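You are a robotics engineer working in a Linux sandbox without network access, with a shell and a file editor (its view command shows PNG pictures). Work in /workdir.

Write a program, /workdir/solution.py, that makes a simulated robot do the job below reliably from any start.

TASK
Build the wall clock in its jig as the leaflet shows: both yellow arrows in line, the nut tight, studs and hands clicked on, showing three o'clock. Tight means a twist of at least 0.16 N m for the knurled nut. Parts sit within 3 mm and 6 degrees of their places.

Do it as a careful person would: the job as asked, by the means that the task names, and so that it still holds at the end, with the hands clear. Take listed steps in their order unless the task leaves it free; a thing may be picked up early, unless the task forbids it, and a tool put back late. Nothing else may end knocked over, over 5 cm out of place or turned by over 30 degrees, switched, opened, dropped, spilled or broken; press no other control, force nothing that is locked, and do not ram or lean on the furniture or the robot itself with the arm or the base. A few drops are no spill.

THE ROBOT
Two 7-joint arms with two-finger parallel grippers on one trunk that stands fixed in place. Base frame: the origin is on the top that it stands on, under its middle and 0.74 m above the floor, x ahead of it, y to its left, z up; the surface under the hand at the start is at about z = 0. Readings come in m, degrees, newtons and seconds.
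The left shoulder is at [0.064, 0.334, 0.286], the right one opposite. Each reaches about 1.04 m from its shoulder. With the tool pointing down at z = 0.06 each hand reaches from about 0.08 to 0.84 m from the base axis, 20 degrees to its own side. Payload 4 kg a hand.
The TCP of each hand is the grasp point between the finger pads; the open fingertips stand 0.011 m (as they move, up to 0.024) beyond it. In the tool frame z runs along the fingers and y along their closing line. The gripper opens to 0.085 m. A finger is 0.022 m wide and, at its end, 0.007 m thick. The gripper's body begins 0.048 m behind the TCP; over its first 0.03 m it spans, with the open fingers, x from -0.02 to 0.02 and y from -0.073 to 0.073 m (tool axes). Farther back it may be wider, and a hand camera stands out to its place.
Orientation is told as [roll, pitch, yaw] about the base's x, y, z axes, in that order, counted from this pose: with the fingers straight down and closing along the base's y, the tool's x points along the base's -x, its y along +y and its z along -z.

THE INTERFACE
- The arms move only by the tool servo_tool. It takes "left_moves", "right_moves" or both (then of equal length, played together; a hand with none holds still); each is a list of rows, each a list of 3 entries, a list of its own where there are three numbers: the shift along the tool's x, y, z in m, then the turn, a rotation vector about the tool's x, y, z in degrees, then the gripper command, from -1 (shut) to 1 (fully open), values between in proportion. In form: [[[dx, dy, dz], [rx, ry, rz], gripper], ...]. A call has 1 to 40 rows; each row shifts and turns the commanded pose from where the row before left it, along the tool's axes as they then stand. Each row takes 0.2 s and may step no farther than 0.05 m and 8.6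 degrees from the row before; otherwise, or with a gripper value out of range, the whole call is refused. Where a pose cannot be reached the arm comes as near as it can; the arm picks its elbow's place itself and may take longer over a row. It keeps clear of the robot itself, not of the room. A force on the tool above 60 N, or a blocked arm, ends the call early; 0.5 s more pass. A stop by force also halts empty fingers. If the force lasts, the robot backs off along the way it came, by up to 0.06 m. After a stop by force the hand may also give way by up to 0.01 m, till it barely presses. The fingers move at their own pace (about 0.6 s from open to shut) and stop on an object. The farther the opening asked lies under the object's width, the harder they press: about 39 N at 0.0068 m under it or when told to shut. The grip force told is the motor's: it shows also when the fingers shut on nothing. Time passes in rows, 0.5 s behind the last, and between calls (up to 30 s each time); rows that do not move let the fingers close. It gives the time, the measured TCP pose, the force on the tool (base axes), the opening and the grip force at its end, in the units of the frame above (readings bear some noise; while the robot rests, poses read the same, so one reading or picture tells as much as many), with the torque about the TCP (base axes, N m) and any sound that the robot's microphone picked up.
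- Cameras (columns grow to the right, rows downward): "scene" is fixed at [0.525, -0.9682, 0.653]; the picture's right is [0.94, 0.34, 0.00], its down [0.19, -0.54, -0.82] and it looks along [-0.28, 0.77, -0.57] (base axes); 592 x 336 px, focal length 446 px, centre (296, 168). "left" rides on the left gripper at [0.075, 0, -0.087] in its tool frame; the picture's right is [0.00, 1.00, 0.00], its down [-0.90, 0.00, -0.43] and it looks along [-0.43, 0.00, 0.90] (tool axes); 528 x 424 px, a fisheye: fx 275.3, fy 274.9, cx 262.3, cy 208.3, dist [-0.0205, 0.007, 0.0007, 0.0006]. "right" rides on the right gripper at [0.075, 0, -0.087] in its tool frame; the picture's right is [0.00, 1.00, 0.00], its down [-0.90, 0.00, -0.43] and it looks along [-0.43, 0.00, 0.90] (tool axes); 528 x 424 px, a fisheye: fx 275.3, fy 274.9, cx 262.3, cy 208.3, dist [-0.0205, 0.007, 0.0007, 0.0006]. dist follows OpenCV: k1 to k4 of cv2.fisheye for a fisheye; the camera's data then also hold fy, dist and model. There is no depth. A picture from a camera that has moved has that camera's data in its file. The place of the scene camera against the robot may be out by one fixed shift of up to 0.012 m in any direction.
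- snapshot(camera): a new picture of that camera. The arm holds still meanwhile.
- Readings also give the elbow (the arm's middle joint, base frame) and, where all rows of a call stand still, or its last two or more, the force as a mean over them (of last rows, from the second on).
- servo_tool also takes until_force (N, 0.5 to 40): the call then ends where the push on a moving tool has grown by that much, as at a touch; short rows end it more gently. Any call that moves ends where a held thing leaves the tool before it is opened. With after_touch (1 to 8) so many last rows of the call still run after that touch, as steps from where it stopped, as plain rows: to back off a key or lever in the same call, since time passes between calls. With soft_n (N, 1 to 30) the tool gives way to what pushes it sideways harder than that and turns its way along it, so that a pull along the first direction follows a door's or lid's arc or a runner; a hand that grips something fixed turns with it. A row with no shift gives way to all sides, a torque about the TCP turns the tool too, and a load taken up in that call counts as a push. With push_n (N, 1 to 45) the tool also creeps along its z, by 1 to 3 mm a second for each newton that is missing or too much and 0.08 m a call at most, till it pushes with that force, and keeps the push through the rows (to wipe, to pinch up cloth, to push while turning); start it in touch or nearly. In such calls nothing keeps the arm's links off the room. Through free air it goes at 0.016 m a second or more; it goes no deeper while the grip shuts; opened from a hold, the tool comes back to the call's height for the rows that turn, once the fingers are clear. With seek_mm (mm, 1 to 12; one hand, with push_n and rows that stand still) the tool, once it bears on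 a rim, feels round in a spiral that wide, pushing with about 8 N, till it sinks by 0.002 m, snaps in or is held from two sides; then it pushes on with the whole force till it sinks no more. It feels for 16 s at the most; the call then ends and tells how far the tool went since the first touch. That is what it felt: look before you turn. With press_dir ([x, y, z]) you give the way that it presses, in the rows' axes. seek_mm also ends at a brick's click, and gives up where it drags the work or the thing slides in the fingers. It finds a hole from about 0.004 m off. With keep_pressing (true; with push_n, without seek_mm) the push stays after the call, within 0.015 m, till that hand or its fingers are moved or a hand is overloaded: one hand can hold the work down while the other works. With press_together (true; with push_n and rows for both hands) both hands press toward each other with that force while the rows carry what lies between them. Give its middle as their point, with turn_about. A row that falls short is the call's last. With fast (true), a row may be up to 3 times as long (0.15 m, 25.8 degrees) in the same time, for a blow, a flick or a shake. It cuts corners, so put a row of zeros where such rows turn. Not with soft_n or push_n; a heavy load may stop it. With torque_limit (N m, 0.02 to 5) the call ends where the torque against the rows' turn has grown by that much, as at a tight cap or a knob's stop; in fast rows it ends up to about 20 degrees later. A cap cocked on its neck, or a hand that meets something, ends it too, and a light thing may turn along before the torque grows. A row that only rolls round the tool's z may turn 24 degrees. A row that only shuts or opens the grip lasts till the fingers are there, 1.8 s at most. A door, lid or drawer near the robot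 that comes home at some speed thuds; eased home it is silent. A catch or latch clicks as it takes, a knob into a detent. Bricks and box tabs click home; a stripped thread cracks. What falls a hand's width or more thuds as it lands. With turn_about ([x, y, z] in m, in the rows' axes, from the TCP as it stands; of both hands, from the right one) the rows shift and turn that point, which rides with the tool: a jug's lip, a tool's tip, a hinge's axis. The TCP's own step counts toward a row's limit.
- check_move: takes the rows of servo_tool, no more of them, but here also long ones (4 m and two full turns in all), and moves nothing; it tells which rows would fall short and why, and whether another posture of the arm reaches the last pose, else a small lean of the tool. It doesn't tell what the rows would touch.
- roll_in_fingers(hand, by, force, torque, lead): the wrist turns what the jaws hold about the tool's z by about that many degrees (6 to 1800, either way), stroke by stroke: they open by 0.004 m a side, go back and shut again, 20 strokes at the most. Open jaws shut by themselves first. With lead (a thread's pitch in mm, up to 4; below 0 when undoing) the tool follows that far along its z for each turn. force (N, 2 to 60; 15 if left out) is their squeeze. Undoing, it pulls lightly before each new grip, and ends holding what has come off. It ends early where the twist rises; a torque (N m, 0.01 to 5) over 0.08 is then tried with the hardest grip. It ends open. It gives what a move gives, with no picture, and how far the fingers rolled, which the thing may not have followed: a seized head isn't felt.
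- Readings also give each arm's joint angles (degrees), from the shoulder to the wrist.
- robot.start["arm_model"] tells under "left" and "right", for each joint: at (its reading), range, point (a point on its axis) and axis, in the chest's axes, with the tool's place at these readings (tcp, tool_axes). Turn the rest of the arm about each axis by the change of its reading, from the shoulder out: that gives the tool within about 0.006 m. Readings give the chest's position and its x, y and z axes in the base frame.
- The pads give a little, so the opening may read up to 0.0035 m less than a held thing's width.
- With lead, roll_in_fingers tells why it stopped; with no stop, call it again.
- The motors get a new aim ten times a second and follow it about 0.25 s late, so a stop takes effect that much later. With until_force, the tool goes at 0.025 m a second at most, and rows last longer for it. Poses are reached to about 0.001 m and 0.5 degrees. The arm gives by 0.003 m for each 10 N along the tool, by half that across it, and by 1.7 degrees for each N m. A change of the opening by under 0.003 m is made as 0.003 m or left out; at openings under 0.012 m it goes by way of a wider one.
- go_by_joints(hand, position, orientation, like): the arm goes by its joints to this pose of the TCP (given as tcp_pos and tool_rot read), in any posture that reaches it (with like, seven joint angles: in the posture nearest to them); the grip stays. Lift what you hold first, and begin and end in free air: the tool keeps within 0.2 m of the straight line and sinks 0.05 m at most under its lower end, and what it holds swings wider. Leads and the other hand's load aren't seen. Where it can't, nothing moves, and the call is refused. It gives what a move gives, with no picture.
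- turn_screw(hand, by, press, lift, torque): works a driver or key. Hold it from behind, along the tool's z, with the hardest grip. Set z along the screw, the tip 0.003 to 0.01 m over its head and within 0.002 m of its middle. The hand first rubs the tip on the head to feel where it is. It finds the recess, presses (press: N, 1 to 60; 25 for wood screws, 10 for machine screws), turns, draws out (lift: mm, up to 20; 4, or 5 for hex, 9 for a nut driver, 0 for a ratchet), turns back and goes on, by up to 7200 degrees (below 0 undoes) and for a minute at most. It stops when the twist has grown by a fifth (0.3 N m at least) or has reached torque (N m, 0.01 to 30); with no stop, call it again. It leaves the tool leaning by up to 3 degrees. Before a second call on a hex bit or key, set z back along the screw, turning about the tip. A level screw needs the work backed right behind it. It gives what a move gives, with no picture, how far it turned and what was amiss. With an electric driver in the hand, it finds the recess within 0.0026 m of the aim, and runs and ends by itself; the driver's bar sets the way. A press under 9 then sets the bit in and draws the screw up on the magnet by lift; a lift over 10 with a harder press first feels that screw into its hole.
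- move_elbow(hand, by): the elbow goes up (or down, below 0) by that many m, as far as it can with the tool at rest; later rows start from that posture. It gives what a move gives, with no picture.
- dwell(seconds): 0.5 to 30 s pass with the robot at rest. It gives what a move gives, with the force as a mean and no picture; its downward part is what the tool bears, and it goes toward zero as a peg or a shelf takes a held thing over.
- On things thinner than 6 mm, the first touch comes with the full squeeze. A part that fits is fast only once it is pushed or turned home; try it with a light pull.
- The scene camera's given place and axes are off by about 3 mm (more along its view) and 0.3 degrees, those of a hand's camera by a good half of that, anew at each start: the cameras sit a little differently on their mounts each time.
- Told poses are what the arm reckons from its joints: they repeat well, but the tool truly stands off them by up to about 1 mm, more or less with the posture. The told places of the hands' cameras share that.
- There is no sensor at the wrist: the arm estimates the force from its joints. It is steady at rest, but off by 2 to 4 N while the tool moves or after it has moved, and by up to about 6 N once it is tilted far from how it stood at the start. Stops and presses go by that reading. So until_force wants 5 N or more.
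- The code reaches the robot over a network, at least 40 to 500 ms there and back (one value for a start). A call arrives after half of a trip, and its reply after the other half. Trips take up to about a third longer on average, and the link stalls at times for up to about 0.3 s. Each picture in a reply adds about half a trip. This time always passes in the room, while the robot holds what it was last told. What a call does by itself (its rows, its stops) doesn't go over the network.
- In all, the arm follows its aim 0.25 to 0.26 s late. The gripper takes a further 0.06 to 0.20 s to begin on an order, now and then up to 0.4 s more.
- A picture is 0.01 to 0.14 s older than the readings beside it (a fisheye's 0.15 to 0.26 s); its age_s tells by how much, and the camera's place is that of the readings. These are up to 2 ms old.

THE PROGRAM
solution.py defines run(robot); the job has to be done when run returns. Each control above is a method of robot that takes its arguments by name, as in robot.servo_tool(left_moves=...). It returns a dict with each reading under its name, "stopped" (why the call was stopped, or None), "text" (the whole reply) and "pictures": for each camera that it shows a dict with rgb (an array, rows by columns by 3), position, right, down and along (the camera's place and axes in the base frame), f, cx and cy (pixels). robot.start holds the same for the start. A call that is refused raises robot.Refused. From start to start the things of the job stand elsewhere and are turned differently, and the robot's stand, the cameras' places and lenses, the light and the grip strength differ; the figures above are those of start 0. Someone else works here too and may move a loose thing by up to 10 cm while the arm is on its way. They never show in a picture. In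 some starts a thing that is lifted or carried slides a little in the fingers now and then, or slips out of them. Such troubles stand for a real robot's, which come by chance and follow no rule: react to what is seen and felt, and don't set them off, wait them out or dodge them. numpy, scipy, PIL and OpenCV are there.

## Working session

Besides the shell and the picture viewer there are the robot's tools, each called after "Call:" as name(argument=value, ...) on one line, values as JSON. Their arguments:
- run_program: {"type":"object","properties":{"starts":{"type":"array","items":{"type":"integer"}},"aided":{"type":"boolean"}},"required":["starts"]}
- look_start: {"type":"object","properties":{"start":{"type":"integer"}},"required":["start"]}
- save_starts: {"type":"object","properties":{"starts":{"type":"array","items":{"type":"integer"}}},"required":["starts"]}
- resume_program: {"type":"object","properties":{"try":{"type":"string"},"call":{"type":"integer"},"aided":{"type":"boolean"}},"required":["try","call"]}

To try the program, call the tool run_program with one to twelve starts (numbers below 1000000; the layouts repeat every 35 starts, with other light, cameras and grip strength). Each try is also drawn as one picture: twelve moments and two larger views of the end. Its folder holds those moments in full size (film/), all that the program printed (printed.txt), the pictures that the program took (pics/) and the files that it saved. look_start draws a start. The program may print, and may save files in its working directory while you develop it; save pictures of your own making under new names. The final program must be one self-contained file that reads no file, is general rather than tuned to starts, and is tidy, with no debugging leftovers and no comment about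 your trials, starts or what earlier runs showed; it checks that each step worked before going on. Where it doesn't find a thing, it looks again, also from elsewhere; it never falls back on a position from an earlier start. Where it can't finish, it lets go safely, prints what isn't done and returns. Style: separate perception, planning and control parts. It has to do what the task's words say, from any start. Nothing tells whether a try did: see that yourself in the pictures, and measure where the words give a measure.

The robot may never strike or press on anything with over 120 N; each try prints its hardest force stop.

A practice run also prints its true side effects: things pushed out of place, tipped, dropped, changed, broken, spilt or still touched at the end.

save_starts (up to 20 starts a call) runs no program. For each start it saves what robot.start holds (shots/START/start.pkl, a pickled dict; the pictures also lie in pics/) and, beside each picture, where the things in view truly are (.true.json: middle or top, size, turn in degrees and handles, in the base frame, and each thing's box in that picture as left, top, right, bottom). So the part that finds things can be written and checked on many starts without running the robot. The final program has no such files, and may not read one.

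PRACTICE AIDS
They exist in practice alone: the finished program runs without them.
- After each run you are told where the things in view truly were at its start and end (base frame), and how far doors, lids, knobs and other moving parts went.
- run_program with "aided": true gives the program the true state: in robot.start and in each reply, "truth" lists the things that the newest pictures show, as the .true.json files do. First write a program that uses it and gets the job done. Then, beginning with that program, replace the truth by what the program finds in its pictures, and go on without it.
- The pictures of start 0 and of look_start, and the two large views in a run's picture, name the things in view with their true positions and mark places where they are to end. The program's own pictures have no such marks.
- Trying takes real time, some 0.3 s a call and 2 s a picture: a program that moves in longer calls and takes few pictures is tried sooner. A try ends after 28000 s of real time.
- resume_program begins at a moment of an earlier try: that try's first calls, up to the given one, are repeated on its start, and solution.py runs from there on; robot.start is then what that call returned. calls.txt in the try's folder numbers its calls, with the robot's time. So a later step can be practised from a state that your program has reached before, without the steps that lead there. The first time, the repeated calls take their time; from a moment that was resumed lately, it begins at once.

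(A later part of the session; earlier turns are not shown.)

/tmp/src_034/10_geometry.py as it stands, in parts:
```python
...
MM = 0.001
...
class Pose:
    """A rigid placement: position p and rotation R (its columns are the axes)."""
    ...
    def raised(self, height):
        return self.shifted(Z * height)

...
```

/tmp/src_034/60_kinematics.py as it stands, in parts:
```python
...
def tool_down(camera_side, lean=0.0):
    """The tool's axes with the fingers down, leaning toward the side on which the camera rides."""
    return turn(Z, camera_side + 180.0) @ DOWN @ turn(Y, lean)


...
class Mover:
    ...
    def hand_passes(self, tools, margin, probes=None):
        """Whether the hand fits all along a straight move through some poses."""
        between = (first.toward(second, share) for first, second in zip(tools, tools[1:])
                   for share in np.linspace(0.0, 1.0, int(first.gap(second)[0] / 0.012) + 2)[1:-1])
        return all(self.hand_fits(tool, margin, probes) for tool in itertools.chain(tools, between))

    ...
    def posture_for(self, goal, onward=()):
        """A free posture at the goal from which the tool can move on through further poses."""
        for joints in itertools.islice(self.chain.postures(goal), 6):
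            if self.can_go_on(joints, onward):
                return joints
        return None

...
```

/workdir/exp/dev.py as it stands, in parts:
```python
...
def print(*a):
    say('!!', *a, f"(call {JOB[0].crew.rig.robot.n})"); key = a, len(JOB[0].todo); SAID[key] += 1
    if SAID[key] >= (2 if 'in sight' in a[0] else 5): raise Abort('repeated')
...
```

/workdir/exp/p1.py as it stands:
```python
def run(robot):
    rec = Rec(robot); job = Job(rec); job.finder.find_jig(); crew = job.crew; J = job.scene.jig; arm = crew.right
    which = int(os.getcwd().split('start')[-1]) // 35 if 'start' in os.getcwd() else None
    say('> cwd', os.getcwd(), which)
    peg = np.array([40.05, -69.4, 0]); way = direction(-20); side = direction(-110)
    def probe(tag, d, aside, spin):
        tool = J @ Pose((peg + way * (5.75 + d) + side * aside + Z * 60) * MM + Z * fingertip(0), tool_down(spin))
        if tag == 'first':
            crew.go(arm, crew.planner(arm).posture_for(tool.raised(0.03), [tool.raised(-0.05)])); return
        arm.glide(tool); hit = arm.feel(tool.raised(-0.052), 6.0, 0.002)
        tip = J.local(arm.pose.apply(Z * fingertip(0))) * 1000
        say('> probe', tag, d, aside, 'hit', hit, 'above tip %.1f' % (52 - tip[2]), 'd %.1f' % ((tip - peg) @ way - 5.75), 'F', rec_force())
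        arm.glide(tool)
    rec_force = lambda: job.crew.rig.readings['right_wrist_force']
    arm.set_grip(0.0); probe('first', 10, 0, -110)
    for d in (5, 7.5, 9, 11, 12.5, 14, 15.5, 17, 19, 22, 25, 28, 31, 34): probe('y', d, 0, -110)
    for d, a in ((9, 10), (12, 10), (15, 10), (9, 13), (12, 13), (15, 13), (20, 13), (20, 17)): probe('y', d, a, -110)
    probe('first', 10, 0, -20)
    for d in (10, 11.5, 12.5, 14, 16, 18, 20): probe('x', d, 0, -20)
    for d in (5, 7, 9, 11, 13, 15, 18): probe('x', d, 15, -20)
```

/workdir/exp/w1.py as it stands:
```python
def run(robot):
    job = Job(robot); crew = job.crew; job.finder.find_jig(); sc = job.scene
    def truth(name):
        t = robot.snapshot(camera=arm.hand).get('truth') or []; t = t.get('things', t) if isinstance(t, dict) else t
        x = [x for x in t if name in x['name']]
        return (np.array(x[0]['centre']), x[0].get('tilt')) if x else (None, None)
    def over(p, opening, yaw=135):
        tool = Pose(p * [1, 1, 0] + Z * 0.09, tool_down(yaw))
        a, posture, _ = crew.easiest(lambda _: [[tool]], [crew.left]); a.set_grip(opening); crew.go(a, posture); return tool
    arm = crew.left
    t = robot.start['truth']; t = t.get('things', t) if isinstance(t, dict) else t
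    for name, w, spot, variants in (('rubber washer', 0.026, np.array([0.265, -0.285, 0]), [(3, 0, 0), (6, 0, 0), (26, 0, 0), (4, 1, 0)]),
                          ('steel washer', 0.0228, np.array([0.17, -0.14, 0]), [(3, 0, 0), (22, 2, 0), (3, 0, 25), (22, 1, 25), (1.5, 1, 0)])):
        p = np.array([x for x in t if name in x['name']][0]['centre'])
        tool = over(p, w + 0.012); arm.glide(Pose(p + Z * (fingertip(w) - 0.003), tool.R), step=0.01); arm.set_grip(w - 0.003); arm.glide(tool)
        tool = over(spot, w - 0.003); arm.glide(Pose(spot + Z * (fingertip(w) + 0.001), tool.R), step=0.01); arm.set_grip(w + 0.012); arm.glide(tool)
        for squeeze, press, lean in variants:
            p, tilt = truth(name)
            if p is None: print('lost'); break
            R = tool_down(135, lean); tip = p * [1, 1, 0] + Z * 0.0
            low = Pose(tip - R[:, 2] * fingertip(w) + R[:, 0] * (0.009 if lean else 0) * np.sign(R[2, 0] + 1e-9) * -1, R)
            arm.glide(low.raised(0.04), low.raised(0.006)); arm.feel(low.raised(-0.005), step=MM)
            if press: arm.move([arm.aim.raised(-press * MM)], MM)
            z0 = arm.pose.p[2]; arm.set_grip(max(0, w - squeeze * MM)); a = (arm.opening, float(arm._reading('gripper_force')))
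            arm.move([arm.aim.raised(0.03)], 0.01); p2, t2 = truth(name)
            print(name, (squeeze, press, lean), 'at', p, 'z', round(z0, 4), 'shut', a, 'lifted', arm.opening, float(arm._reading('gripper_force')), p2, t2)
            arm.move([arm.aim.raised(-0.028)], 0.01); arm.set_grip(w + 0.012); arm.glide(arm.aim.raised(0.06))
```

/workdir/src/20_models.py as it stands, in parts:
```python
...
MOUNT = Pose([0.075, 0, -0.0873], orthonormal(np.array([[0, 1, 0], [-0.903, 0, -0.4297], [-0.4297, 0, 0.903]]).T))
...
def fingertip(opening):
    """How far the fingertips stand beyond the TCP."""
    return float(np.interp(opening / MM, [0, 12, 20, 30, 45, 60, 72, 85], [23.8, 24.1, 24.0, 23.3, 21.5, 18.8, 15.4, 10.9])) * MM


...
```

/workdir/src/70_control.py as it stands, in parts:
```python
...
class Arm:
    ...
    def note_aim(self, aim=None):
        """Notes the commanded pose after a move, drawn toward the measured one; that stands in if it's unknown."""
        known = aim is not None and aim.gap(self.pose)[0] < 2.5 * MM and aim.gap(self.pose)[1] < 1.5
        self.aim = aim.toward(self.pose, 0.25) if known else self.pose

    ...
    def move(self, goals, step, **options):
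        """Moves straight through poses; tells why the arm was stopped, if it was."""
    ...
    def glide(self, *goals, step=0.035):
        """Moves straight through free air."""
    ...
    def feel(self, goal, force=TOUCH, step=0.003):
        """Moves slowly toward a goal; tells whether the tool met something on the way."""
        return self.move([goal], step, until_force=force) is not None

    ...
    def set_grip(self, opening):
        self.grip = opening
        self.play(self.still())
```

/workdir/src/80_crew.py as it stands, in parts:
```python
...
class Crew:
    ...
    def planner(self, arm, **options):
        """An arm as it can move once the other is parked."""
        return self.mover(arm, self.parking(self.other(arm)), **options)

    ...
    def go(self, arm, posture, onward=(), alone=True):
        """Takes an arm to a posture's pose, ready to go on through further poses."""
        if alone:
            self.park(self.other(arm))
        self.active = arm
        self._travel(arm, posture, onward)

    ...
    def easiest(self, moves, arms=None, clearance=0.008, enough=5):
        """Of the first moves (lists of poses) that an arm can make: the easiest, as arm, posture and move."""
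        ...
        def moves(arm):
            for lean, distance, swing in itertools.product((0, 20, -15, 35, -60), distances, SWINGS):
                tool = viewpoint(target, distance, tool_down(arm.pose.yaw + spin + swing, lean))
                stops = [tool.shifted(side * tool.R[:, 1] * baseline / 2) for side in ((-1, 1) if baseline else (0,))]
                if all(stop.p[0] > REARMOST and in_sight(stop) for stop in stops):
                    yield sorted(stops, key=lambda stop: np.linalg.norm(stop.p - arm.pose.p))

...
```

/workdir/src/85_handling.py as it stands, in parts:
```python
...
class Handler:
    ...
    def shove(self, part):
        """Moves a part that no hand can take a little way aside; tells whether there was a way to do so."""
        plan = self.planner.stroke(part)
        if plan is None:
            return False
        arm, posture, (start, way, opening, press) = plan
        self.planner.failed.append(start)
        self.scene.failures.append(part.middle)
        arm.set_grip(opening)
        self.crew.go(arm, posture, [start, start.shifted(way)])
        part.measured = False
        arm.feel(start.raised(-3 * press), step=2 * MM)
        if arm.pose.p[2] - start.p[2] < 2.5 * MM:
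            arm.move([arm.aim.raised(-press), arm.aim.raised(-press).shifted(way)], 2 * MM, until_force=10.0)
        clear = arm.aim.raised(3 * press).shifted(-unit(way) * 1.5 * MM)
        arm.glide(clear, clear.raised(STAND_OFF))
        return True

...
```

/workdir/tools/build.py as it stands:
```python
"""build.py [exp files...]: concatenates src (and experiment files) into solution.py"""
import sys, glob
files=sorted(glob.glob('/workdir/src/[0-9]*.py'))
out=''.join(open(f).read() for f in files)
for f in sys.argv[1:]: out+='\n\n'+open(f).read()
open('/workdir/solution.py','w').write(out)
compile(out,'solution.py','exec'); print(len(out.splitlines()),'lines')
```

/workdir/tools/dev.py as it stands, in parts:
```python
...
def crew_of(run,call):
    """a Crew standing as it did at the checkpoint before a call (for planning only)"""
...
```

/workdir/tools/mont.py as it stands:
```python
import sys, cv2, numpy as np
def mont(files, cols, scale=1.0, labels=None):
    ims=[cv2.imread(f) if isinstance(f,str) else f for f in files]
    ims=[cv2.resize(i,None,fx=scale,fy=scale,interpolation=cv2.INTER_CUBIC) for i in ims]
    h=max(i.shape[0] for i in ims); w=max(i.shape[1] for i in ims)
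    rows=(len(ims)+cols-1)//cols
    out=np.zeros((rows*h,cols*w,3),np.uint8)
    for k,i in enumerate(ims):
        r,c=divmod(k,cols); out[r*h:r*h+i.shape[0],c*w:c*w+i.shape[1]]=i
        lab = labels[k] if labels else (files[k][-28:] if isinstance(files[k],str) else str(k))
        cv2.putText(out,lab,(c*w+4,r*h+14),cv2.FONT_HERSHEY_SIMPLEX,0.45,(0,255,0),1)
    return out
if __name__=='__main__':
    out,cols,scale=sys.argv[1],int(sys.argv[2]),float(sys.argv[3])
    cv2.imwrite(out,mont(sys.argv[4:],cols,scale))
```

Call:
run_program(starts=[0], aided=true)

```text
start 0: the program crashed; ended at 131 s after 65 calls; force stops 0; side effects: none; picture: runs/041_start0/film.png
truly, at the start (base frame, m): clock movement middle [0.059, -0.157, 0.026], turned -17.0 degrees; rubber washer middle [0.356, -0.302, 0.019], turned -45.0 degrees; poured disc middle [0.214, 0.066, 0.057], turned -20.0 degrees; steel washer middle [0.392, -0.339, 0.019], turned -45.0 degrees; knurled nut middle [0.467, -0.342, 0.012], turned 41.0 degrees; hour hand middle [0.408, -0.296, 0.022], turned -51.0 degrees; minute hand middle [0.471, -0.287, 0.018], turned -135.0 degrees; gold hour stud middle [0.26, -0.408, 0.008], turned -149.0 degrees; white hour stud middle [0.216, -0.215, 0.006], turned -86.0 degrees; white hour stud middle [0.629, -0.381, 0.006], turned 169.0 degrees; gold hour stud middle [0.204, -0.339, 0.008], turned 172.0 degrees; white hour stud middle [0.434, -0.006, 0.006], turned 36.0 degrees; white hour stud middle [0.321, -0.37, 0.006], turned -72.0 degrees; gold hour stud middle [0.687, -0.23, 0.008], turned -142.0 degrees; white hour stud middle [0.691, -0.112, 0.006], turned 11.0 degrees; white hour stud middle [0.574, -0.308, 0.006], turned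 -75.0 degrees
truly, at the end (base frame, m): clock movement middle [0.059, -0.157, 0.026], turned -17.0 degrees; rubber washer middle [0.263, -0.287, 0.001], turned -45.0 degrees; poured disc middle [0.214, 0.066, 0.057], turned -20.0 degrees; steel washer middle [0.392, -0.339, 0.019], turned -45.0 degrees; knurled nut middle [0.467, -0.342, 0.012], turned 41.0 degrees; hour hand middle [0.408, -0.296, 0.022], turned -51.0 degrees; minute hand middle [0.471, -0.287, 0.018], turned -135.0 degrees; gold hour stud middle [0.26, -0.408, 0.008], turned -149.0 degrees; white hour stud middle [0.216, -0.215, 0.006], turned -86.0 degrees; white hour stud middle [0.629, -0.381, 0.006], turned 169.0 degrees; gold hour stud middle [0.204, -0.339, 0.008], turned 172.0 degrees; white hour stud middle [0.434, -0.006, 0.006], turned 36.0 degrees; white hour stud middle [0.321, -0.37, 0.006], turned -72.0 degrees; gold hour stud middle [0.687, -0.23, 0.008], turned -142.0 degrees; white hour stud middle [0.691, -0.112, 0.006], turned 11.0 degrees; white hour stud middle [0.574, -0.308, 0.006], turned -75.0 degrees
rubber washer (3, 0, 0) at [ 0.265 -0.285  0.001] z 0.0226 shut (0.0228, 0.1) lifted 0.0231 0.2 [ 0.264 -0.287  0.001] 0
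rubber washer (6, 0, 0) at [ 0.263 -0.287  0.001] z 0.0229 shut (0.0201, 0.5) lifted 0.0201 0.0 [ 0.263 -0.287  0.001] 0
rubber washer (26, 0, 0) at [ 0.263 -0.288  0.001] z 0.0227 shut (0.0, 28.7) lifted 0.0 30.4 [ 0.263 -0.288  0.001] 0
Traceback (most recent call last):
  File "solution.py", line 3105, in run
    arm.move([arm.aim.raised(-0.028)], 0.01); arm.set_grip(w + 0.012); arm.glide(arm.aim.raised(0.06))
                                                                       ~~~~~~~~~^^^^^^^^^^^^^^^^^^^^^^
  File "solution.py", line 2193, in glide
    raise Setback(f"the {self.hand} arm fell short")
<run_path>.Setback: the left arm fell short
```

```bash
cd /workdir && python3 - <<'E'
import glob,re,collections
tot=collections.Counter(); sl=collections.Counter()
for f in sorted(glob.glob('runs/03[0-5]_start*/log.txt')):
    cur=None; out=[]; n=0; seen=False; t0=0
    for l in open(f):
        m=re.match(r'> move (.*?)@.*-> (.*?) (left|right)',l)
        if m: cur=m[1]; tot[cur]+=1; n+=1; seen=False; goal=m[2]
        if ('left the tool' in l or 'slipped out' in l) and not seen and cur:
            seen=True; sl[cur]+=1; out.append(f'{n}:{cur[:6]}')
    if out: print(f.split('/')[1][4:],n,' '.join(out))
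print(tot,sl)
E
```

```text
start108 35 13:white  29:white 
start109 33 4:knurle
start110 31 13:white  16:white  24:white  28:white 
start111 29 25:white 
start142 43 15:white  32:white 
start146 39 13:gold s
start148 12 10:gold s
start152 39 32:white 
start157 31 13:white 
start158 36 5:knurle
start161 37 23:white  29:white 
start166 7 6:knurle
start171 7 3:moveme
start189 43 28:white  35:white 
start190 34 34:hour h
start197 37 7:gold s 28:white  29:white 
start200 14 6:rubber 9:rubber 11:rubber
start204 34 10:white 
Counter({'white stud': 647, 'gold stud': 138, 'rubber washer': 49, 'movement': 44, 'knurled nut': 35, 'steel washer': 28, 'hour hand': 24, 'minute hand': 19}) Counter({'white stud': 18, 'knurled nut': 3, 'gold stud': 3, 'rubber washer': 3, 'movement': 1, 'hour hand': 1})
```

```bash
cd /workdir && python3 - <<'E'
s=open('exp/w1.py').read()
s=s.replace("[(3, 0, 0), (6, 0, 0), (26, 0, 0), (4, 1, 0)]","[(0.4, 0, 0), (1.0, 0, 0), (1.0, 3, 0), (3, 3, 0), (1.0, 0, 30), (3, 0, 30), (3, 3, 30)]")
s=s.replace("[(3, 0, 0), (22, 2, 0), (3, 0, 25), (22, 1, 25), (1.5, 1, 0)]","[(0.4, 0, 0), (1.0, 0, 0), (1.0, 3, 0), (3, 3, 0), (1.0, 0, 30), (3, 0, 30), (3, 3, 30)]")
s=s.replace("arm.set_grip(w + 0.012); arm.glide(arm.aim.raised(0.06))","arm.set_grip(w + 0.006); arm.move([arm.aim.raised(0.06)], 0.02)")
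s=s.replace("arm.move([arm.aim.raised(0.03)], 0.01); p2","arm.note_aim(); arm.move([arm.aim.raised(0.03)], 0.005); p2")
s=s.replace("arm.move([arm.aim.raised(-0.028)], 0.01);","arm.move([arm.aim.raised(-0.027)], 0.01);")
s=s.replace("arm.set_grip(w + 0.012); arm.glide(tool)\n        for","arm.set_grip(w + 0.006); arm.glide(tool)\n        for")
s=s.replace("low = Pose(tip - R[:, 2] * fingertip(w) + R[:, 0] * (0.009 if lean else 0) * np.sign(R[2, 0] + 1e-9) * -1, R)","low = Pose(tip - R[:, 2] * fingertip(w) + R[:, 0] * (0.011 if lean else 0) * np.sign(R[2, 0] + 1e-9), R)")
open('exp/w1.py','w').write(s)
E
python3 tools/build.py exp/w1.py
```

```text
3105 lines
```

Call:
run_program(starts=[0], aided=true)

```text
start 0: the program crashed; ended at 152 s after 76 calls; force stops 0; side effects: none; picture: runs/042_start0/film.png
truly, at the start (base frame, m): clock movement middle [0.059, -0.157, 0.026], turned -17.0 degrees; rubber washer middle [0.356, -0.302, 0.019], turned -45.0 degrees; poured disc middle [0.214, 0.066, 0.057], turned -20.0 degrees; steel washer middle [0.392, -0.339, 0.019], turned -45.0 degrees; knurled nut middle [0.467, -0.342, 0.012], turned 41.0 degrees; hour hand middle [0.408, -0.296, 0.022], turned -51.0 degrees; minute hand middle [0.471, -0.287, 0.018], turned -135.0 degrees; gold hour stud middle [0.26, -0.408, 0.008], turned -149.0 degrees; white hour stud middle [0.216, -0.215, 0.006], turned -86.0 degrees; white hour stud middle [0.629, -0.381, 0.006], turned 169.0 degrees; gold hour stud middle [0.204, -0.339, 0.008], turned 172.0 degrees; white hour stud middle [0.434, -0.006, 0.006], turned 36.0 degrees; white hour stud middle [0.321, -0.37, 0.006], turned -72.0 degrees; gold hour stud middle [0.687, -0.23, 0.008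], turned -142.0 degrees; white hour stud middle [0.691, -0.112, 0.006], turned 11.0 degrees; white hour stud middle [0.574, -0.308, 0.006], turned -75.0 degrees
truly, at the end (base frame, m): clock movement middle [0.059, -0.157, 0.026], turned -17.0 degrees; rubber washer middle [0.262, -0.287, 0.001], turned -37.0 degrees; poured disc middle [0.214, 0.066, 0.057], turned -20.0 degrees; steel washer middle [0.392, -0.339, 0.019], turned -45.0 degrees; knurled nut middle [0.467, -0.342, 0.012], turned 41.0 degrees; hour hand middle [0.408, -0.296, 0.022], turned -51.0 degrees; minute hand middle [0.471, -0.287, 0.018], turned -135.0 degrees; gold hour stud middle [0.26, -0.408, 0.008], turned -149.0 degrees; white hour stud middle [0.216, -0.215, 0.006], turned -86.0 degrees; white hour stud middle [0.629, -0.381, 0.006], turned 169.0 degrees; gold hour stud middle [0.204, -0.339, 0.008], turned 172.0 degrees; white hour stud middle [0.434, -0.006, 0.006], turned 36.0 degrees; white hour stud middle [0.321, -0.37, 0.006], turned -72.0 degrees; gold hour stud middle [0.687, -0.23, 0.008], turned -142.0 degrees; white hour stud middle [0.691, -0.112, 0.006], turned 11.0 degrees; white hour stud middle [0.574, -0.308, 0.006], turned -75.0 degrees
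rubber washer (0.4, 0, 0) at [ 0.264 -0.285  0.001] z 0.0234 shut (0.0255, 0.3) lifted 0.0252 0.1 [ 0.263 -0.285  0.001] 0
rubber washer (1.0, 0, 0) at [ 0.263 -0.285  0.001] z 0.0234 shut (0.0255, 0.2) lifted 0.0252 0.1 [ 0.262 -0.284  0.001] 0
rubber washer (1.0, 3, 0) at [ 0.262 -0.284  0.001] z 0.0234 shut (0.0264, 0.6) lifted 0.0264 0.2 [ 0.262 -0.286  0.001] 0
rubber washer (3, 3, 0) at [ 0.262 -0.287  0.001] z 0.0233 shut (0.0228, 0.2) lifted 0.0225 0.0 [ 0.262 -0.287  0.001] 0
Traceback (most recent call last):
  File "solution.py", line 3100, in run
    arm.glide(low.raised(0.04), low.raised(0.006)); arm.feel(low.raised(-0.005), step=MM)
    ~~~~~~~~~^^^^^^^^^^^^^^^^^^^^^^^^^^^^^^^^^^^^^
  File "solution.py", line 2193, in glide
    raise Setback(f"the {self.hand} arm fell short")
<run_path>.Setback: the left arm fell short
```

```bash
cd /workdir && python3 - <<'E'
s=open('exp/w1.py').read()
s=s.replace("[(0.4, 0, 0), (1.0, 0, 0), (1.0, 3, 0), (3, 3, 0), (1.0, 0, 30), (3, 0, 30), (3, 3, 30)]","[(3, 0, 20), (3, 0, 40), (1.5, 0, 40), (6, 1, 40), (3, 0, 58)]")
i=s.index("            R = tool_down(135, lean)"); j=s.index("            if press:")
s=s[:i]+'''            def moves(_):
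                for side in range(0, 360, 30):
                    R = tool_down(side, -lean)
                    low = Pose(p * [1, 1, 0] - R[:, 2] * fingertip(w) + R[:, 0] * 0.011 * np.sign(R[2, 0]), R)
                    yield [low.raised(0.05), low.raised(0.006)]
            try:
                a, posture, move = crew.easiest(moves, [arm], clearance=0.0); crew.go(arm, posture, move[1:]); low = move[1].raised(-0.006)
                arm.glide(move[1]); arm.feel(low.raised(-0.005), step=MM)
            except Setback as e: print(lean, e); continue
'''+s[j:]
s=s.replace("'z', round(z0, 4)","'z', round(z0 - low.p[2], 4)")
open('exp/w1.py','w').write(s)
E
python3 tools/build.py exp/w1.py; python3 - <<'E'
exec(open('/workdir/tools/dev.py').read())
for l in (30,-30):
    R=tool_down(0,l); print(l,R[:,2],R[:,0],(R@MOUNT.p))
E
```

```text
3111 lines
30 [ 0.5       -0.        -0.8660254] [ 0.8660254 -0.         0.5      ] [ 0.02130191 -0.          0.11310402]
-30 [-0.5        0.        -0.8660254] [ 0.8660254 -0.        -0.5      ] [ 0.10860191 -0.          0.03810402]
```

```bash
cd /workdir && sed -i 's/tool_down(side, -lean)/tool_down(side, lean)/' exp/w1.py && python3 tools/build.py exp/w1.py
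```

```text
3111 lines
```

Call:
run_program(starts=[0], aided=true)

```text
start 0: the program crashed; ended at 182 s after 88 calls; force stops 0; side effects: none; picture: runs/043_start0/film.png
truly, at the start (base frame, m): clock movement middle [0.059, -0.157, 0.026], turned -17.0 degrees; rubber washer middle [0.356, -0.302, 0.019], turned -45.0 degrees; poured disc middle [0.214, 0.066, 0.057], turned -20.0 degrees; steel washer middle [0.392, -0.339, 0.019], turned -45.0 degrees; knurled nut middle [0.467, -0.342, 0.012], turned 41.0 degrees; hour hand middle [0.408, -0.296, 0.022], turned -51.0 degrees; minute hand middle [0.471, -0.287, 0.018], turned -135.0 degrees; gold hour stud middle [0.26, -0.408, 0.008], turned -149.0 degrees; white hour stud middle [0.216, -0.215, 0.006], turned -86.0 degrees; white hour stud middle [0.629, -0.381, 0.006], turned 169.0 degrees; gold hour stud middle [0.204, -0.339, 0.008], turned 172.0 degrees; white hour stud middle [0.434, -0.006, 0.006], turned 36.0 degrees; white hour stud middle [0.321, -0.37, 0.006], turned -72.0 degrees; gold hour stud middle [0.687, -0.23, 0.008], turned -142.0 degrees; white hour stud middle [0.691, -0.112, 0.006], turned 11.0 degrees; white hour stud middle [0.574, -0.308, 0.006], turned -75.0 degrees
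truly, at the end (base frame, m): clock movement middle [0.059, -0.157, 0.026], turned -17.0 degrees; rubber washer middle [0.263, -0.288, 0.001], turned -41.0 degrees; poured disc middle [0.214, 0.066, 0.057], turned -20.0 degrees; steel washer middle [0.392, -0.339, 0.019], turned -45.0 degrees; knurled nut middle [0.467, -0.342, 0.012], turned 41.0 degrees; hour hand middle [0.408, -0.296, 0.022], turned -51.0 degrees; minute hand middle [0.471, -0.287, 0.018], turned -135.0 degrees; gold hour stud middle [0.26, -0.408, 0.008], turned -149.0 degrees; white hour stud middle [0.629, -0.381, 0.006], turned 169.0 degrees; gold hour stud middle [0.204, -0.339, 0.008], turned 172.0 degrees; white hour stud middle [0.434, -0.006, 0.006], turned 36.0 degrees; white hour stud middle [0.321, -0.37, 0.006], turned -72.0 degrees; gold hour stud middle [0.687, -0.23, 0.008], turned -142.0 degrees; white hour stud middle [0.691, -0.112, 0.006], turned 11.0 degrees; white hour stud middle [0.574, -0.308, 0.006], turned -75.0 degrees; gold hour stud middle [0.316, -0.467, 0.008], turned 51.0 degrees
rubber washer (3, 0, 20) at [ 0.264 -0.285  0.001] z -0.0002 shut (0.0219, 5.7) lifted 0.0219 5.0 [ 0.264 -0.285  0.032] 0
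rubber washer (3, 0, 40) at [ 0.264 -0.284  0.001] z -0.0002 shut (0.0219, 2.2) lifted 0.024 0.0 [ 0.264 -0.288  0.001] 0
rubber washer (1.5, 0, 40) at [ 0.264 -0.288  0.001] z -0.0001 shut (0.0228, 1.3) lifted 0.0243 0.0 [ 0.264 -0.288  0.001] 0
rubber washer (6, 1, 40) at [ 0.264 -0.288  0.001] z -0.0002 shut (0.0207, 3.9) lifted 0.0207 3.2 [ 0.263 -0.287  0.03 ] 4
rubber washer (3, 0, 58) at [ 0.263 -0.288  0.001] z -0.0 shut (0.0231, 2.2) lifted 0.0231 1.4 [ 0.263 -0.288  0.03 ] 0
Traceback (most recent call last):
  File "solution.py", line 3093, in run
    tool = over(p, w + 0.012); arm.glide(Pose(p + Z * (fingertip(w) - 0.003), tool.R), step=0.01); arm.set_grip(w - 0.003); arm.glide(tool)
  File "solution.py", line 3087, in over
    a, posture, _ = crew.easiest(lambda _: [[tool]], [crew.left]); a.set_grip(opening); crew.go(a, posture); return tool
                    ~~~~~~~~~~~~^^^^^^^^^^^^^^^^^^^^^^^^^^^^^^^^^
  File "solution.py", line 2326, in easiest
    raise Setback("no arm gets there")
<run_path>.Setback: no arm gets there
```

```bash
cd /workdir && python3 - <<'E'
s=open('exp/w1.py').read()
a="[(3, 0, 20), (3, 0, 40), (1.5, 0, 40), (6, 1, 40), (3, 0, 58)]"
s=s.replace(a,"[(3, 0, 12), (5, 0, 20), (5, 0, 31)]",1).replace(a,"[(3, 0, 12), (3, 0, 20), (5, 0, 20), (3, 0, 31), (5, 0, 31), (5, 0, 45), (4, 0, 58)]",1)
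s=s.replace("""        tool = Pose(p * [1, 1, 0] + Z * 0.09, tool_down(yaw))
        a, posture, _ = crew.easiest(lambda _: [[tool]], [crew.left]); a.set_grip(opening); crew.go(a, posture); return tool""",
"""        arm.set_grip(opening)
        a, posture, (tool,) = crew.easiest(lambda _: [[Pose(p * [1, 1, 0] + Z * 0.09, tool_down(y))] for y in (135, 90, 180, 45, 225)], [crew.left]); crew.go(a, posture); return tool""")
s=s.replace("arm.set_grip(w + 0.006); arm.move([arm.aim.raised(0.06)], 0.02)","arm.set_grip(w + 0.008); arm.move([arm.aim.raised(0.06)], 0.02)")
s=s.replace("np.array([0.17, -0.14, 0])","np.array([0.265, -0.25, 0])").replace("np.array([0.265, -0.285, 0])","np.array([0.265, -0.31, 0])")
open('exp/w1.py','w').write(s)
E
python3 tools/build.py exp/w1.py
```

```text
3111 lines
```

Call:
run_program(starts=[0], aided=true)

```text
start 0: the program crashed; ended at 121 s after 67 calls; force stops 0; side effects: none; picture: runs/044_start0/film.png
truly, at the start (base frame, m): clock movement middle [0.059, -0.157, 0.026], turned -17.0 degrees; rubber washer middle [0.356, -0.302, 0.019], turned -45.0 degrees; poured disc middle [0.214, 0.066, 0.057], turned -20.0 degrees; steel washer middle [0.392, -0.339, 0.019], turned -45.0 degrees; knurled nut middle [0.467, -0.342, 0.012], turned 41.0 degrees; hour hand middle [0.408, -0.296, 0.022], turned -51.0 degrees; minute hand middle [0.471, -0.287, 0.018], turned -135.0 degrees; gold hour stud middle [0.26, -0.408, 0.008], turned -149.0 degrees; white hour stud middle [0.216, -0.215, 0.006], turned -86.0 degrees; white hour stud middle [0.629, -0.381, 0.006], turned 169.0 degrees; gold hour stud middle [0.204, -0.339, 0.008], turned 172.0 degrees; white hour stud middle [0.434, -0.006, 0.006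], turned 36.0 degrees; white hour stud middle [0.321, -0.37, 0.006], turned -72.0 degrees; gold hour stud middle [0.687, -0.23, 0.008], turned -142.0 degrees; white hour stud middle [0.691, -0.112, 0.006], turned 11.0 degrees; white hour stud middle [0.574, -0.308, 0.006], turned -75.0 degrees
truly, at the end (base frame, m): clock movement middle [0.059, -0.157, 0.026], turned -17.0 degrees; rubber washer middle [0.264, -0.309, 0.001], turned -82.0 degrees; poured disc middle [0.214, 0.066, 0.057], turned -20.0 degrees; steel washer middle [0.392, -0.339, 0.019], turned -45.0 degrees; knurled nut middle [0.467, -0.342, 0.012], turned 41.0 degrees; hour hand middle [0.408, -0.296, 0.022], turned -51.0 degrees; minute hand middle [0.471, -0.287, 0.018], turned -135.0 degrees; gold hour stud middle [0.26, -0.408, 0.008], turned -149.0 degrees; white hour stud middle [0.629, -0.381, 0.006], turned 169.0 degrees; gold hour stud middle [0.204, -0.339, 0.008], turned 172.0 degrees; white hour stud middle [0.434, -0.006, 0.006], turned 36.0 degrees; white hour stud middle [0.321, -0.37, 0.006], turned -72.0 degrees; gold hour stud middle [0.687, -0.23, 0.008], turned -142.0 degrees; white hour stud middle [0.691, -0.112, 0.006], turned 11.0 degrees; white hour stud middle [0.574, -0.308, 0.006], turned -75.0 degrees; gold hour stud middle [0.316, -0.467, 0.008], turned 51.0 degrees
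rubber washer (3, 0, 12) at [ 0.265 -0.31   0.001] z -0.0002 shut (0.0231, 0.4) lifted 0.0231 1.1 [ 0.265 -0.31   0.03 ] 0
rubber washer (5, 0, 20) at [ 0.265 -0.311  0.001] z -0.0003 shut (0.0219, 2.1) lifted 0.0219 2.2 [ 0.265 -0.311  0.03 ] 0
rubber washer (5, 0, 31) at [ 0.265 -0.31   0.001] z -0.0004 shut (0.0216, 2.8) lifted 0.0216 2.6 [ 0.264 -0.31   0.031] 6
Traceback (most recent call last):
  File "solution.py", line 3093, in run
    tool = over(p, w + 0.012); arm.glide(Pose(p + Z * (fingertip(w) - 0.003), tool.R), step=0.01); arm.set_grip(w - 0.003); arm.glide(tool)
  File "solution.py", line 3087, in over
    a, posture, (tool,) = crew.easiest(lambda _: [[Pose(p * [1, 1, 0] + Z * 0.09, tool_down(y))] for y in (135, 90, 180, 45, 225)], [crew.left]); crew.go(a, posture); return tool
                          ~~~~~~~~~~~~^^^^^^^^^^^^^^^^^^^^^^^^^^^^^^^^^^^^^^^^^^^^^^^^^^^^^^^^^^^^^^^^^^^^^^^^^^^^^^^^^^^^^^^^^^^^^^^^^^^^^^^^^^
  File "solution.py", line 2326, in easiest
    raise Setback("no arm gets there")
<run_path>.Setback: no arm gets there
```

```bash
cd /workdir && python3 - <<'E'
s=open('exp/w1.py').read()
s=s.replace("arm = crew.left","arm = crew.right").replace("[crew.left]","[crew.right]").replace("for y in (135, 90, 180, 45, 225)","for y in range(0, 360, 45)")
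s=s.replace("        p = np.array([x for x in t if name","        if 'rubber' in name: continue\n        p = np.array([x for x in t if name").replace("np.array([0.265, -0.25, 0])","np.array([0.28, -0.29, 0])")
open('exp/w1.py','w').write(s)
E
python3 tools/build.py exp/w1.py
```

```text
3112 lines
```

Call:
run_program(starts=[0], aided=true)

```text
start 0: the program crashed; ended at 67 s after 30 calls; force stops 0; side effects: pc washer is still touched; picture: runs/045_start0/film.png
truly, at the start (base frame, m): clock movement middle [0.059, -0.157, 0.026], turned -17.0 degrees; rubber washer middle [0.356, -0.302, 0.019], turned -45.0 degrees; poured disc middle [0.214, 0.066, 0.057], turned -20.0 degrees; steel washer middle [0.392, -0.339, 0.019], turned -45.0 degrees; knurled nut middle [0.467, -0.342, 0.012], turned 41.0 degrees; hour hand middle [0.408, -0.296, 0.022], turned -51.0 degrees; minute hand middle [0.471, -0.287, 0.018], turned -135.0 degrees; gold hour stud middle [0.26, -0.408, 0.008], turned -149.0 degrees; white hour stud middle [0.216, -0.215, 0.006], turned -86.0 degrees; white hour stud middle [0.629, -0.381, 0.006], turned 169.0 degrees; gold hour stud middle [0.204, -0.339, 0.008], turned 172.0 degrees; white hour stud middle [0.434, -0.006, 0.006], turned 36.0 degrees; white hour stud middle [0.321, -0.37, 0.006], turned -72.0 degrees; gold hour stud middle [0.687, -0.23, 0.008], turned -142.0 degrees; white hour stud middle [0.691, -0.112, 0.006], turned 11.0 degrees; white hour stud middle [0.574, -0.308, 0.006], turned -75.0 degrees
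truly, at the end (base frame, m): clock movement middle [0.059, -0.157, 0.026], turned -17.0 degrees; rubber washer middle [0.356, -0.302, 0.019], turned -45.0 degrees; poured disc middle [0.214, 0.066, 0.057], turned -20.0 degrees; steel washer middle [0.392, -0.338, 0.069], turned -45.0 degrees; knurled nut middle [0.467, -0.342, 0.012], turned 41.0 degrees; hour hand middle [0.408, -0.296, 0.022], turned -51.0 degrees; minute hand middle [0.471, -0.287, 0.018], turned -135.0 degrees; gold hour stud middle [0.26, -0.408, 0.008], turned -149.0 degrees; white hour stud middle [0.216, -0.215, 0.006], turned -86.0 degrees; white hour stud middle [0.629, -0.381, 0.006], turned 169.0 degrees; gold hour stud middle [0.204, -0.339, 0.008], turned 172.0 degrees; white hour stud middle [0.434, -0.006, 0.006], turned 36.0 degrees; white hour stud middle [0.321, -0.37, 0.006], turned -72.0 degrees; gold hour stud middle [0.687, -0.23, 0.008], turned -142.0 degrees; white hour stud middle [0.691, -0.112, 0.006], turned 11.0 degrees; white hour stud middle [0.574, -0.308, 0.006], turned -75.0 degrees
Traceback (most recent call last):
  File "solution.py", line 3095, in run
    tool = over(spot, w - 0.003); arm.glide(Pose(spot + Z * (fingertip(w) + 0.001), tool.R), step=0.01); arm.set_grip(w + 0.006); arm.glide(tool)
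  File "solution.py", line 3087, in over
    a, posture, (tool,) = crew.easiest(lambda _: [[Pose(p * [1, 1, 0] + Z * 0.09, tool_down(y))] for y in range(0, 360, 45)], [crew.right]); crew.go(a, posture); return tool
                          ~~~~~~~~~~~~^^^^^^^^^^^^^^^^^^^^^^^^^^^^^^^^^^^^^^^^^^^^^^^^^^^^^^^^^^^^^^^^^^^^^^^^^^^^^^^^^^^^^^^^^^^^^^^^^^^^^
  File "solution.py", line 2326, in easiest
    raise Setback("no arm gets there")
<run_path>.Setback: no arm gets there
```

```bash
cd /workdir && cat > /tmp/k.py <<'E'
exec(open('/workdir/tools/dev.py').read())
cr=crew_of('035_start197',300); cr.scene.loose=[]
arm=cr.right
for spot in ([0.40,-0.48,0],[0.44,-0.46,0],[0.5,-0.43,0]):
    p=np.array(spot); out=[]
    for lean in (0,12,20,31,45,58):
        m=cr.planner(arm); n=0
        for side in range(0,360,30):
            R=tool_down(side,lean); low=Pose(p-R[:,2]*0.0236+R[:,0]*0.011,R); mv=[low.raised(0.05),low.raised(0.006)]
            n+= m.hand_passes(mv,0.0) and m.posture_for(mv[0],mv[1:]) is not None
        out.append(n)
    print(spot,out)
E
OMP_NUM_THREADS=1 python3 /tmp/k.py
```

```text
[0.4, -0.48, 0] [12, 12, 12, 10, 9, 9]
[0.44, -0.46, 0] [12, 12, 12, 11, 10, 7]
[0.5, -0.43, 0] [12, 12, 12, 12, 10, 8]
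```

```bash
cd /workdir && sed -i 's/np.array(\[0.28, -0.29, 0\])/np.array([0.42, -0.48, 0])/' exp/w1.py && python3 tools/build.py exp/w1.py
```

```text
3112 lines
```

Call:
run_program(starts=[0], aided=true)

```text
start 0: the program ran to its end; ended at 168 s after 104 calls; force stops 0; side effects: none; picture: runs/046_start0/film.png
truly, at the start (base frame, m): clock movement middle [0.059, -0.157, 0.026], turned -17.0 degrees; rubber washer middle [0.356, -0.302, 0.019], turned -45.0 degrees; poured disc middle [0.214, 0.066, 0.057], turned -20.0 degrees; steel washer middle [0.392, -0.339, 0.019], turned -45.0 degrees; knurled nut middle [0.467, -0.342, 0.012], turned 41.0 degrees; hour hand middle [0.408, -0.296, 0.022], turned -51.0 degrees; minute hand middle [0.471, -0.287, 0.018], turned -135.0 degrees; gold hour stud middle [0.26, -0.408, 0.008], turned -149.0 degrees; white hour stud middle [0.216, -0.215, 0.006], turned -86.0 degrees; white hour stud middle [0.629, -0.381, 0.006], turned 169.0 degrees; gold hour stud middle [0.204, -0.339, 0.008], turned 172.0 degrees; white hour stud middle [0.434, -0.006, 0.006], turned 36.0 degrees; white hour stud middle [0.321, -0.37, 0.006], turned -72.0 degrees; gold hour stud middle [0.687, -0.23, 0.008], turned -142.0 degrees; white hour stud middle [0.691, -0.112, 0.006], turned 11.0 degrees; white hour stud middle [0.574, -0.308, 0.006], turned -75.0 degrees
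truly, at the end (base frame, m): clock movement middle [0.059, -0.157, 0.026], turned -17.0 degrees; rubber washer middle [0.356, -0.302, 0.019], turned -45.0 degrees; poured disc middle [0.214, 0.066, 0.057], turned -20.0 degrees; steel washer middle [0.417, -0.493, 0.001], turned -68.0 degrees; knurled nut middle [0.467, -0.342, 0.012], turned 41.0 degrees; hour hand middle [0.408, -0.296, 0.022], turned -51.0 degrees; minute hand middle [0.471, -0.287, 0.018], turned -135.0 degrees; gold hour stud middle [0.26, -0.408, 0.008], turned -149.0 degrees; white hour stud middle [0.216, -0.215, 0.006], turned -86.0 degrees; white hour stud middle [0.629, -0.381, 0.006], turned 169.0 degrees; gold hour stud middle [0.204, -0.339, 0.008], turned 172.0 degrees; white hour stud middle [0.434, -0.006, 0.006], turned 36.0 degrees; white hour stud middle [0.321, -0.37, 0.006], turned -72.0 degrees; gold hour stud middle [0.687, -0.23, 0.008], turned -142.0 degrees; white hour stud middle [0.691, -0.112, 0.006], turned 11.0 degrees; white hour stud middle [0.574, -0.308, 0.006], turned -75.0 degrees
steel washer (3, 0, 12) at [ 0.419 -0.479  0.001] z -0.0012 shut (0.0201, 0.1) lifted 0.0201 0.1 [ 0.418 -0.492  0.001] 0
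steel washer (3, 0, 20) at [ 0.418 -0.492  0.001] z -0.0012 shut (0.0207, 1.2) lifted 0.0201 0.0 [ 0.418 -0.492  0.001] 0
steel washer (5, 0, 20) at [ 0.418 -0.492  0.001] z -0.0011 shut (0.0141, 0.0) lifted 0.018 0.0 [ 0.418 -0.492  0.001] 0
steel washer (3, 0, 31) at [ 0.418 -0.492  0.001] z -0.0011 shut (0.0156, 0.1) lifted 0.0201 0.1 [ 0.418 -0.491  0.001] 0
steel washer (5, 0, 31) at [ 0.418 -0.491  0.001] z -0.0012 shut (0.0177, 0.2) lifted 0.018 0.0 [ 0.418 -0.491  0.001] 0
steel washer (5, 0, 45) at [ 0.418 -0.491  0.001] z -0.0012 shut (0.0213, 17.6) lifted 0.0213 17.3 [ 0.417 -0.493  0.03 ] 1
steel washer (4, 0, 58) at [ 0.417 -0.493  0.001] z -0.0013 shut (0.0213, 16.7) lifted 0.0213 18.4 [ 0.417 -0.493  0.03 ] 0
```

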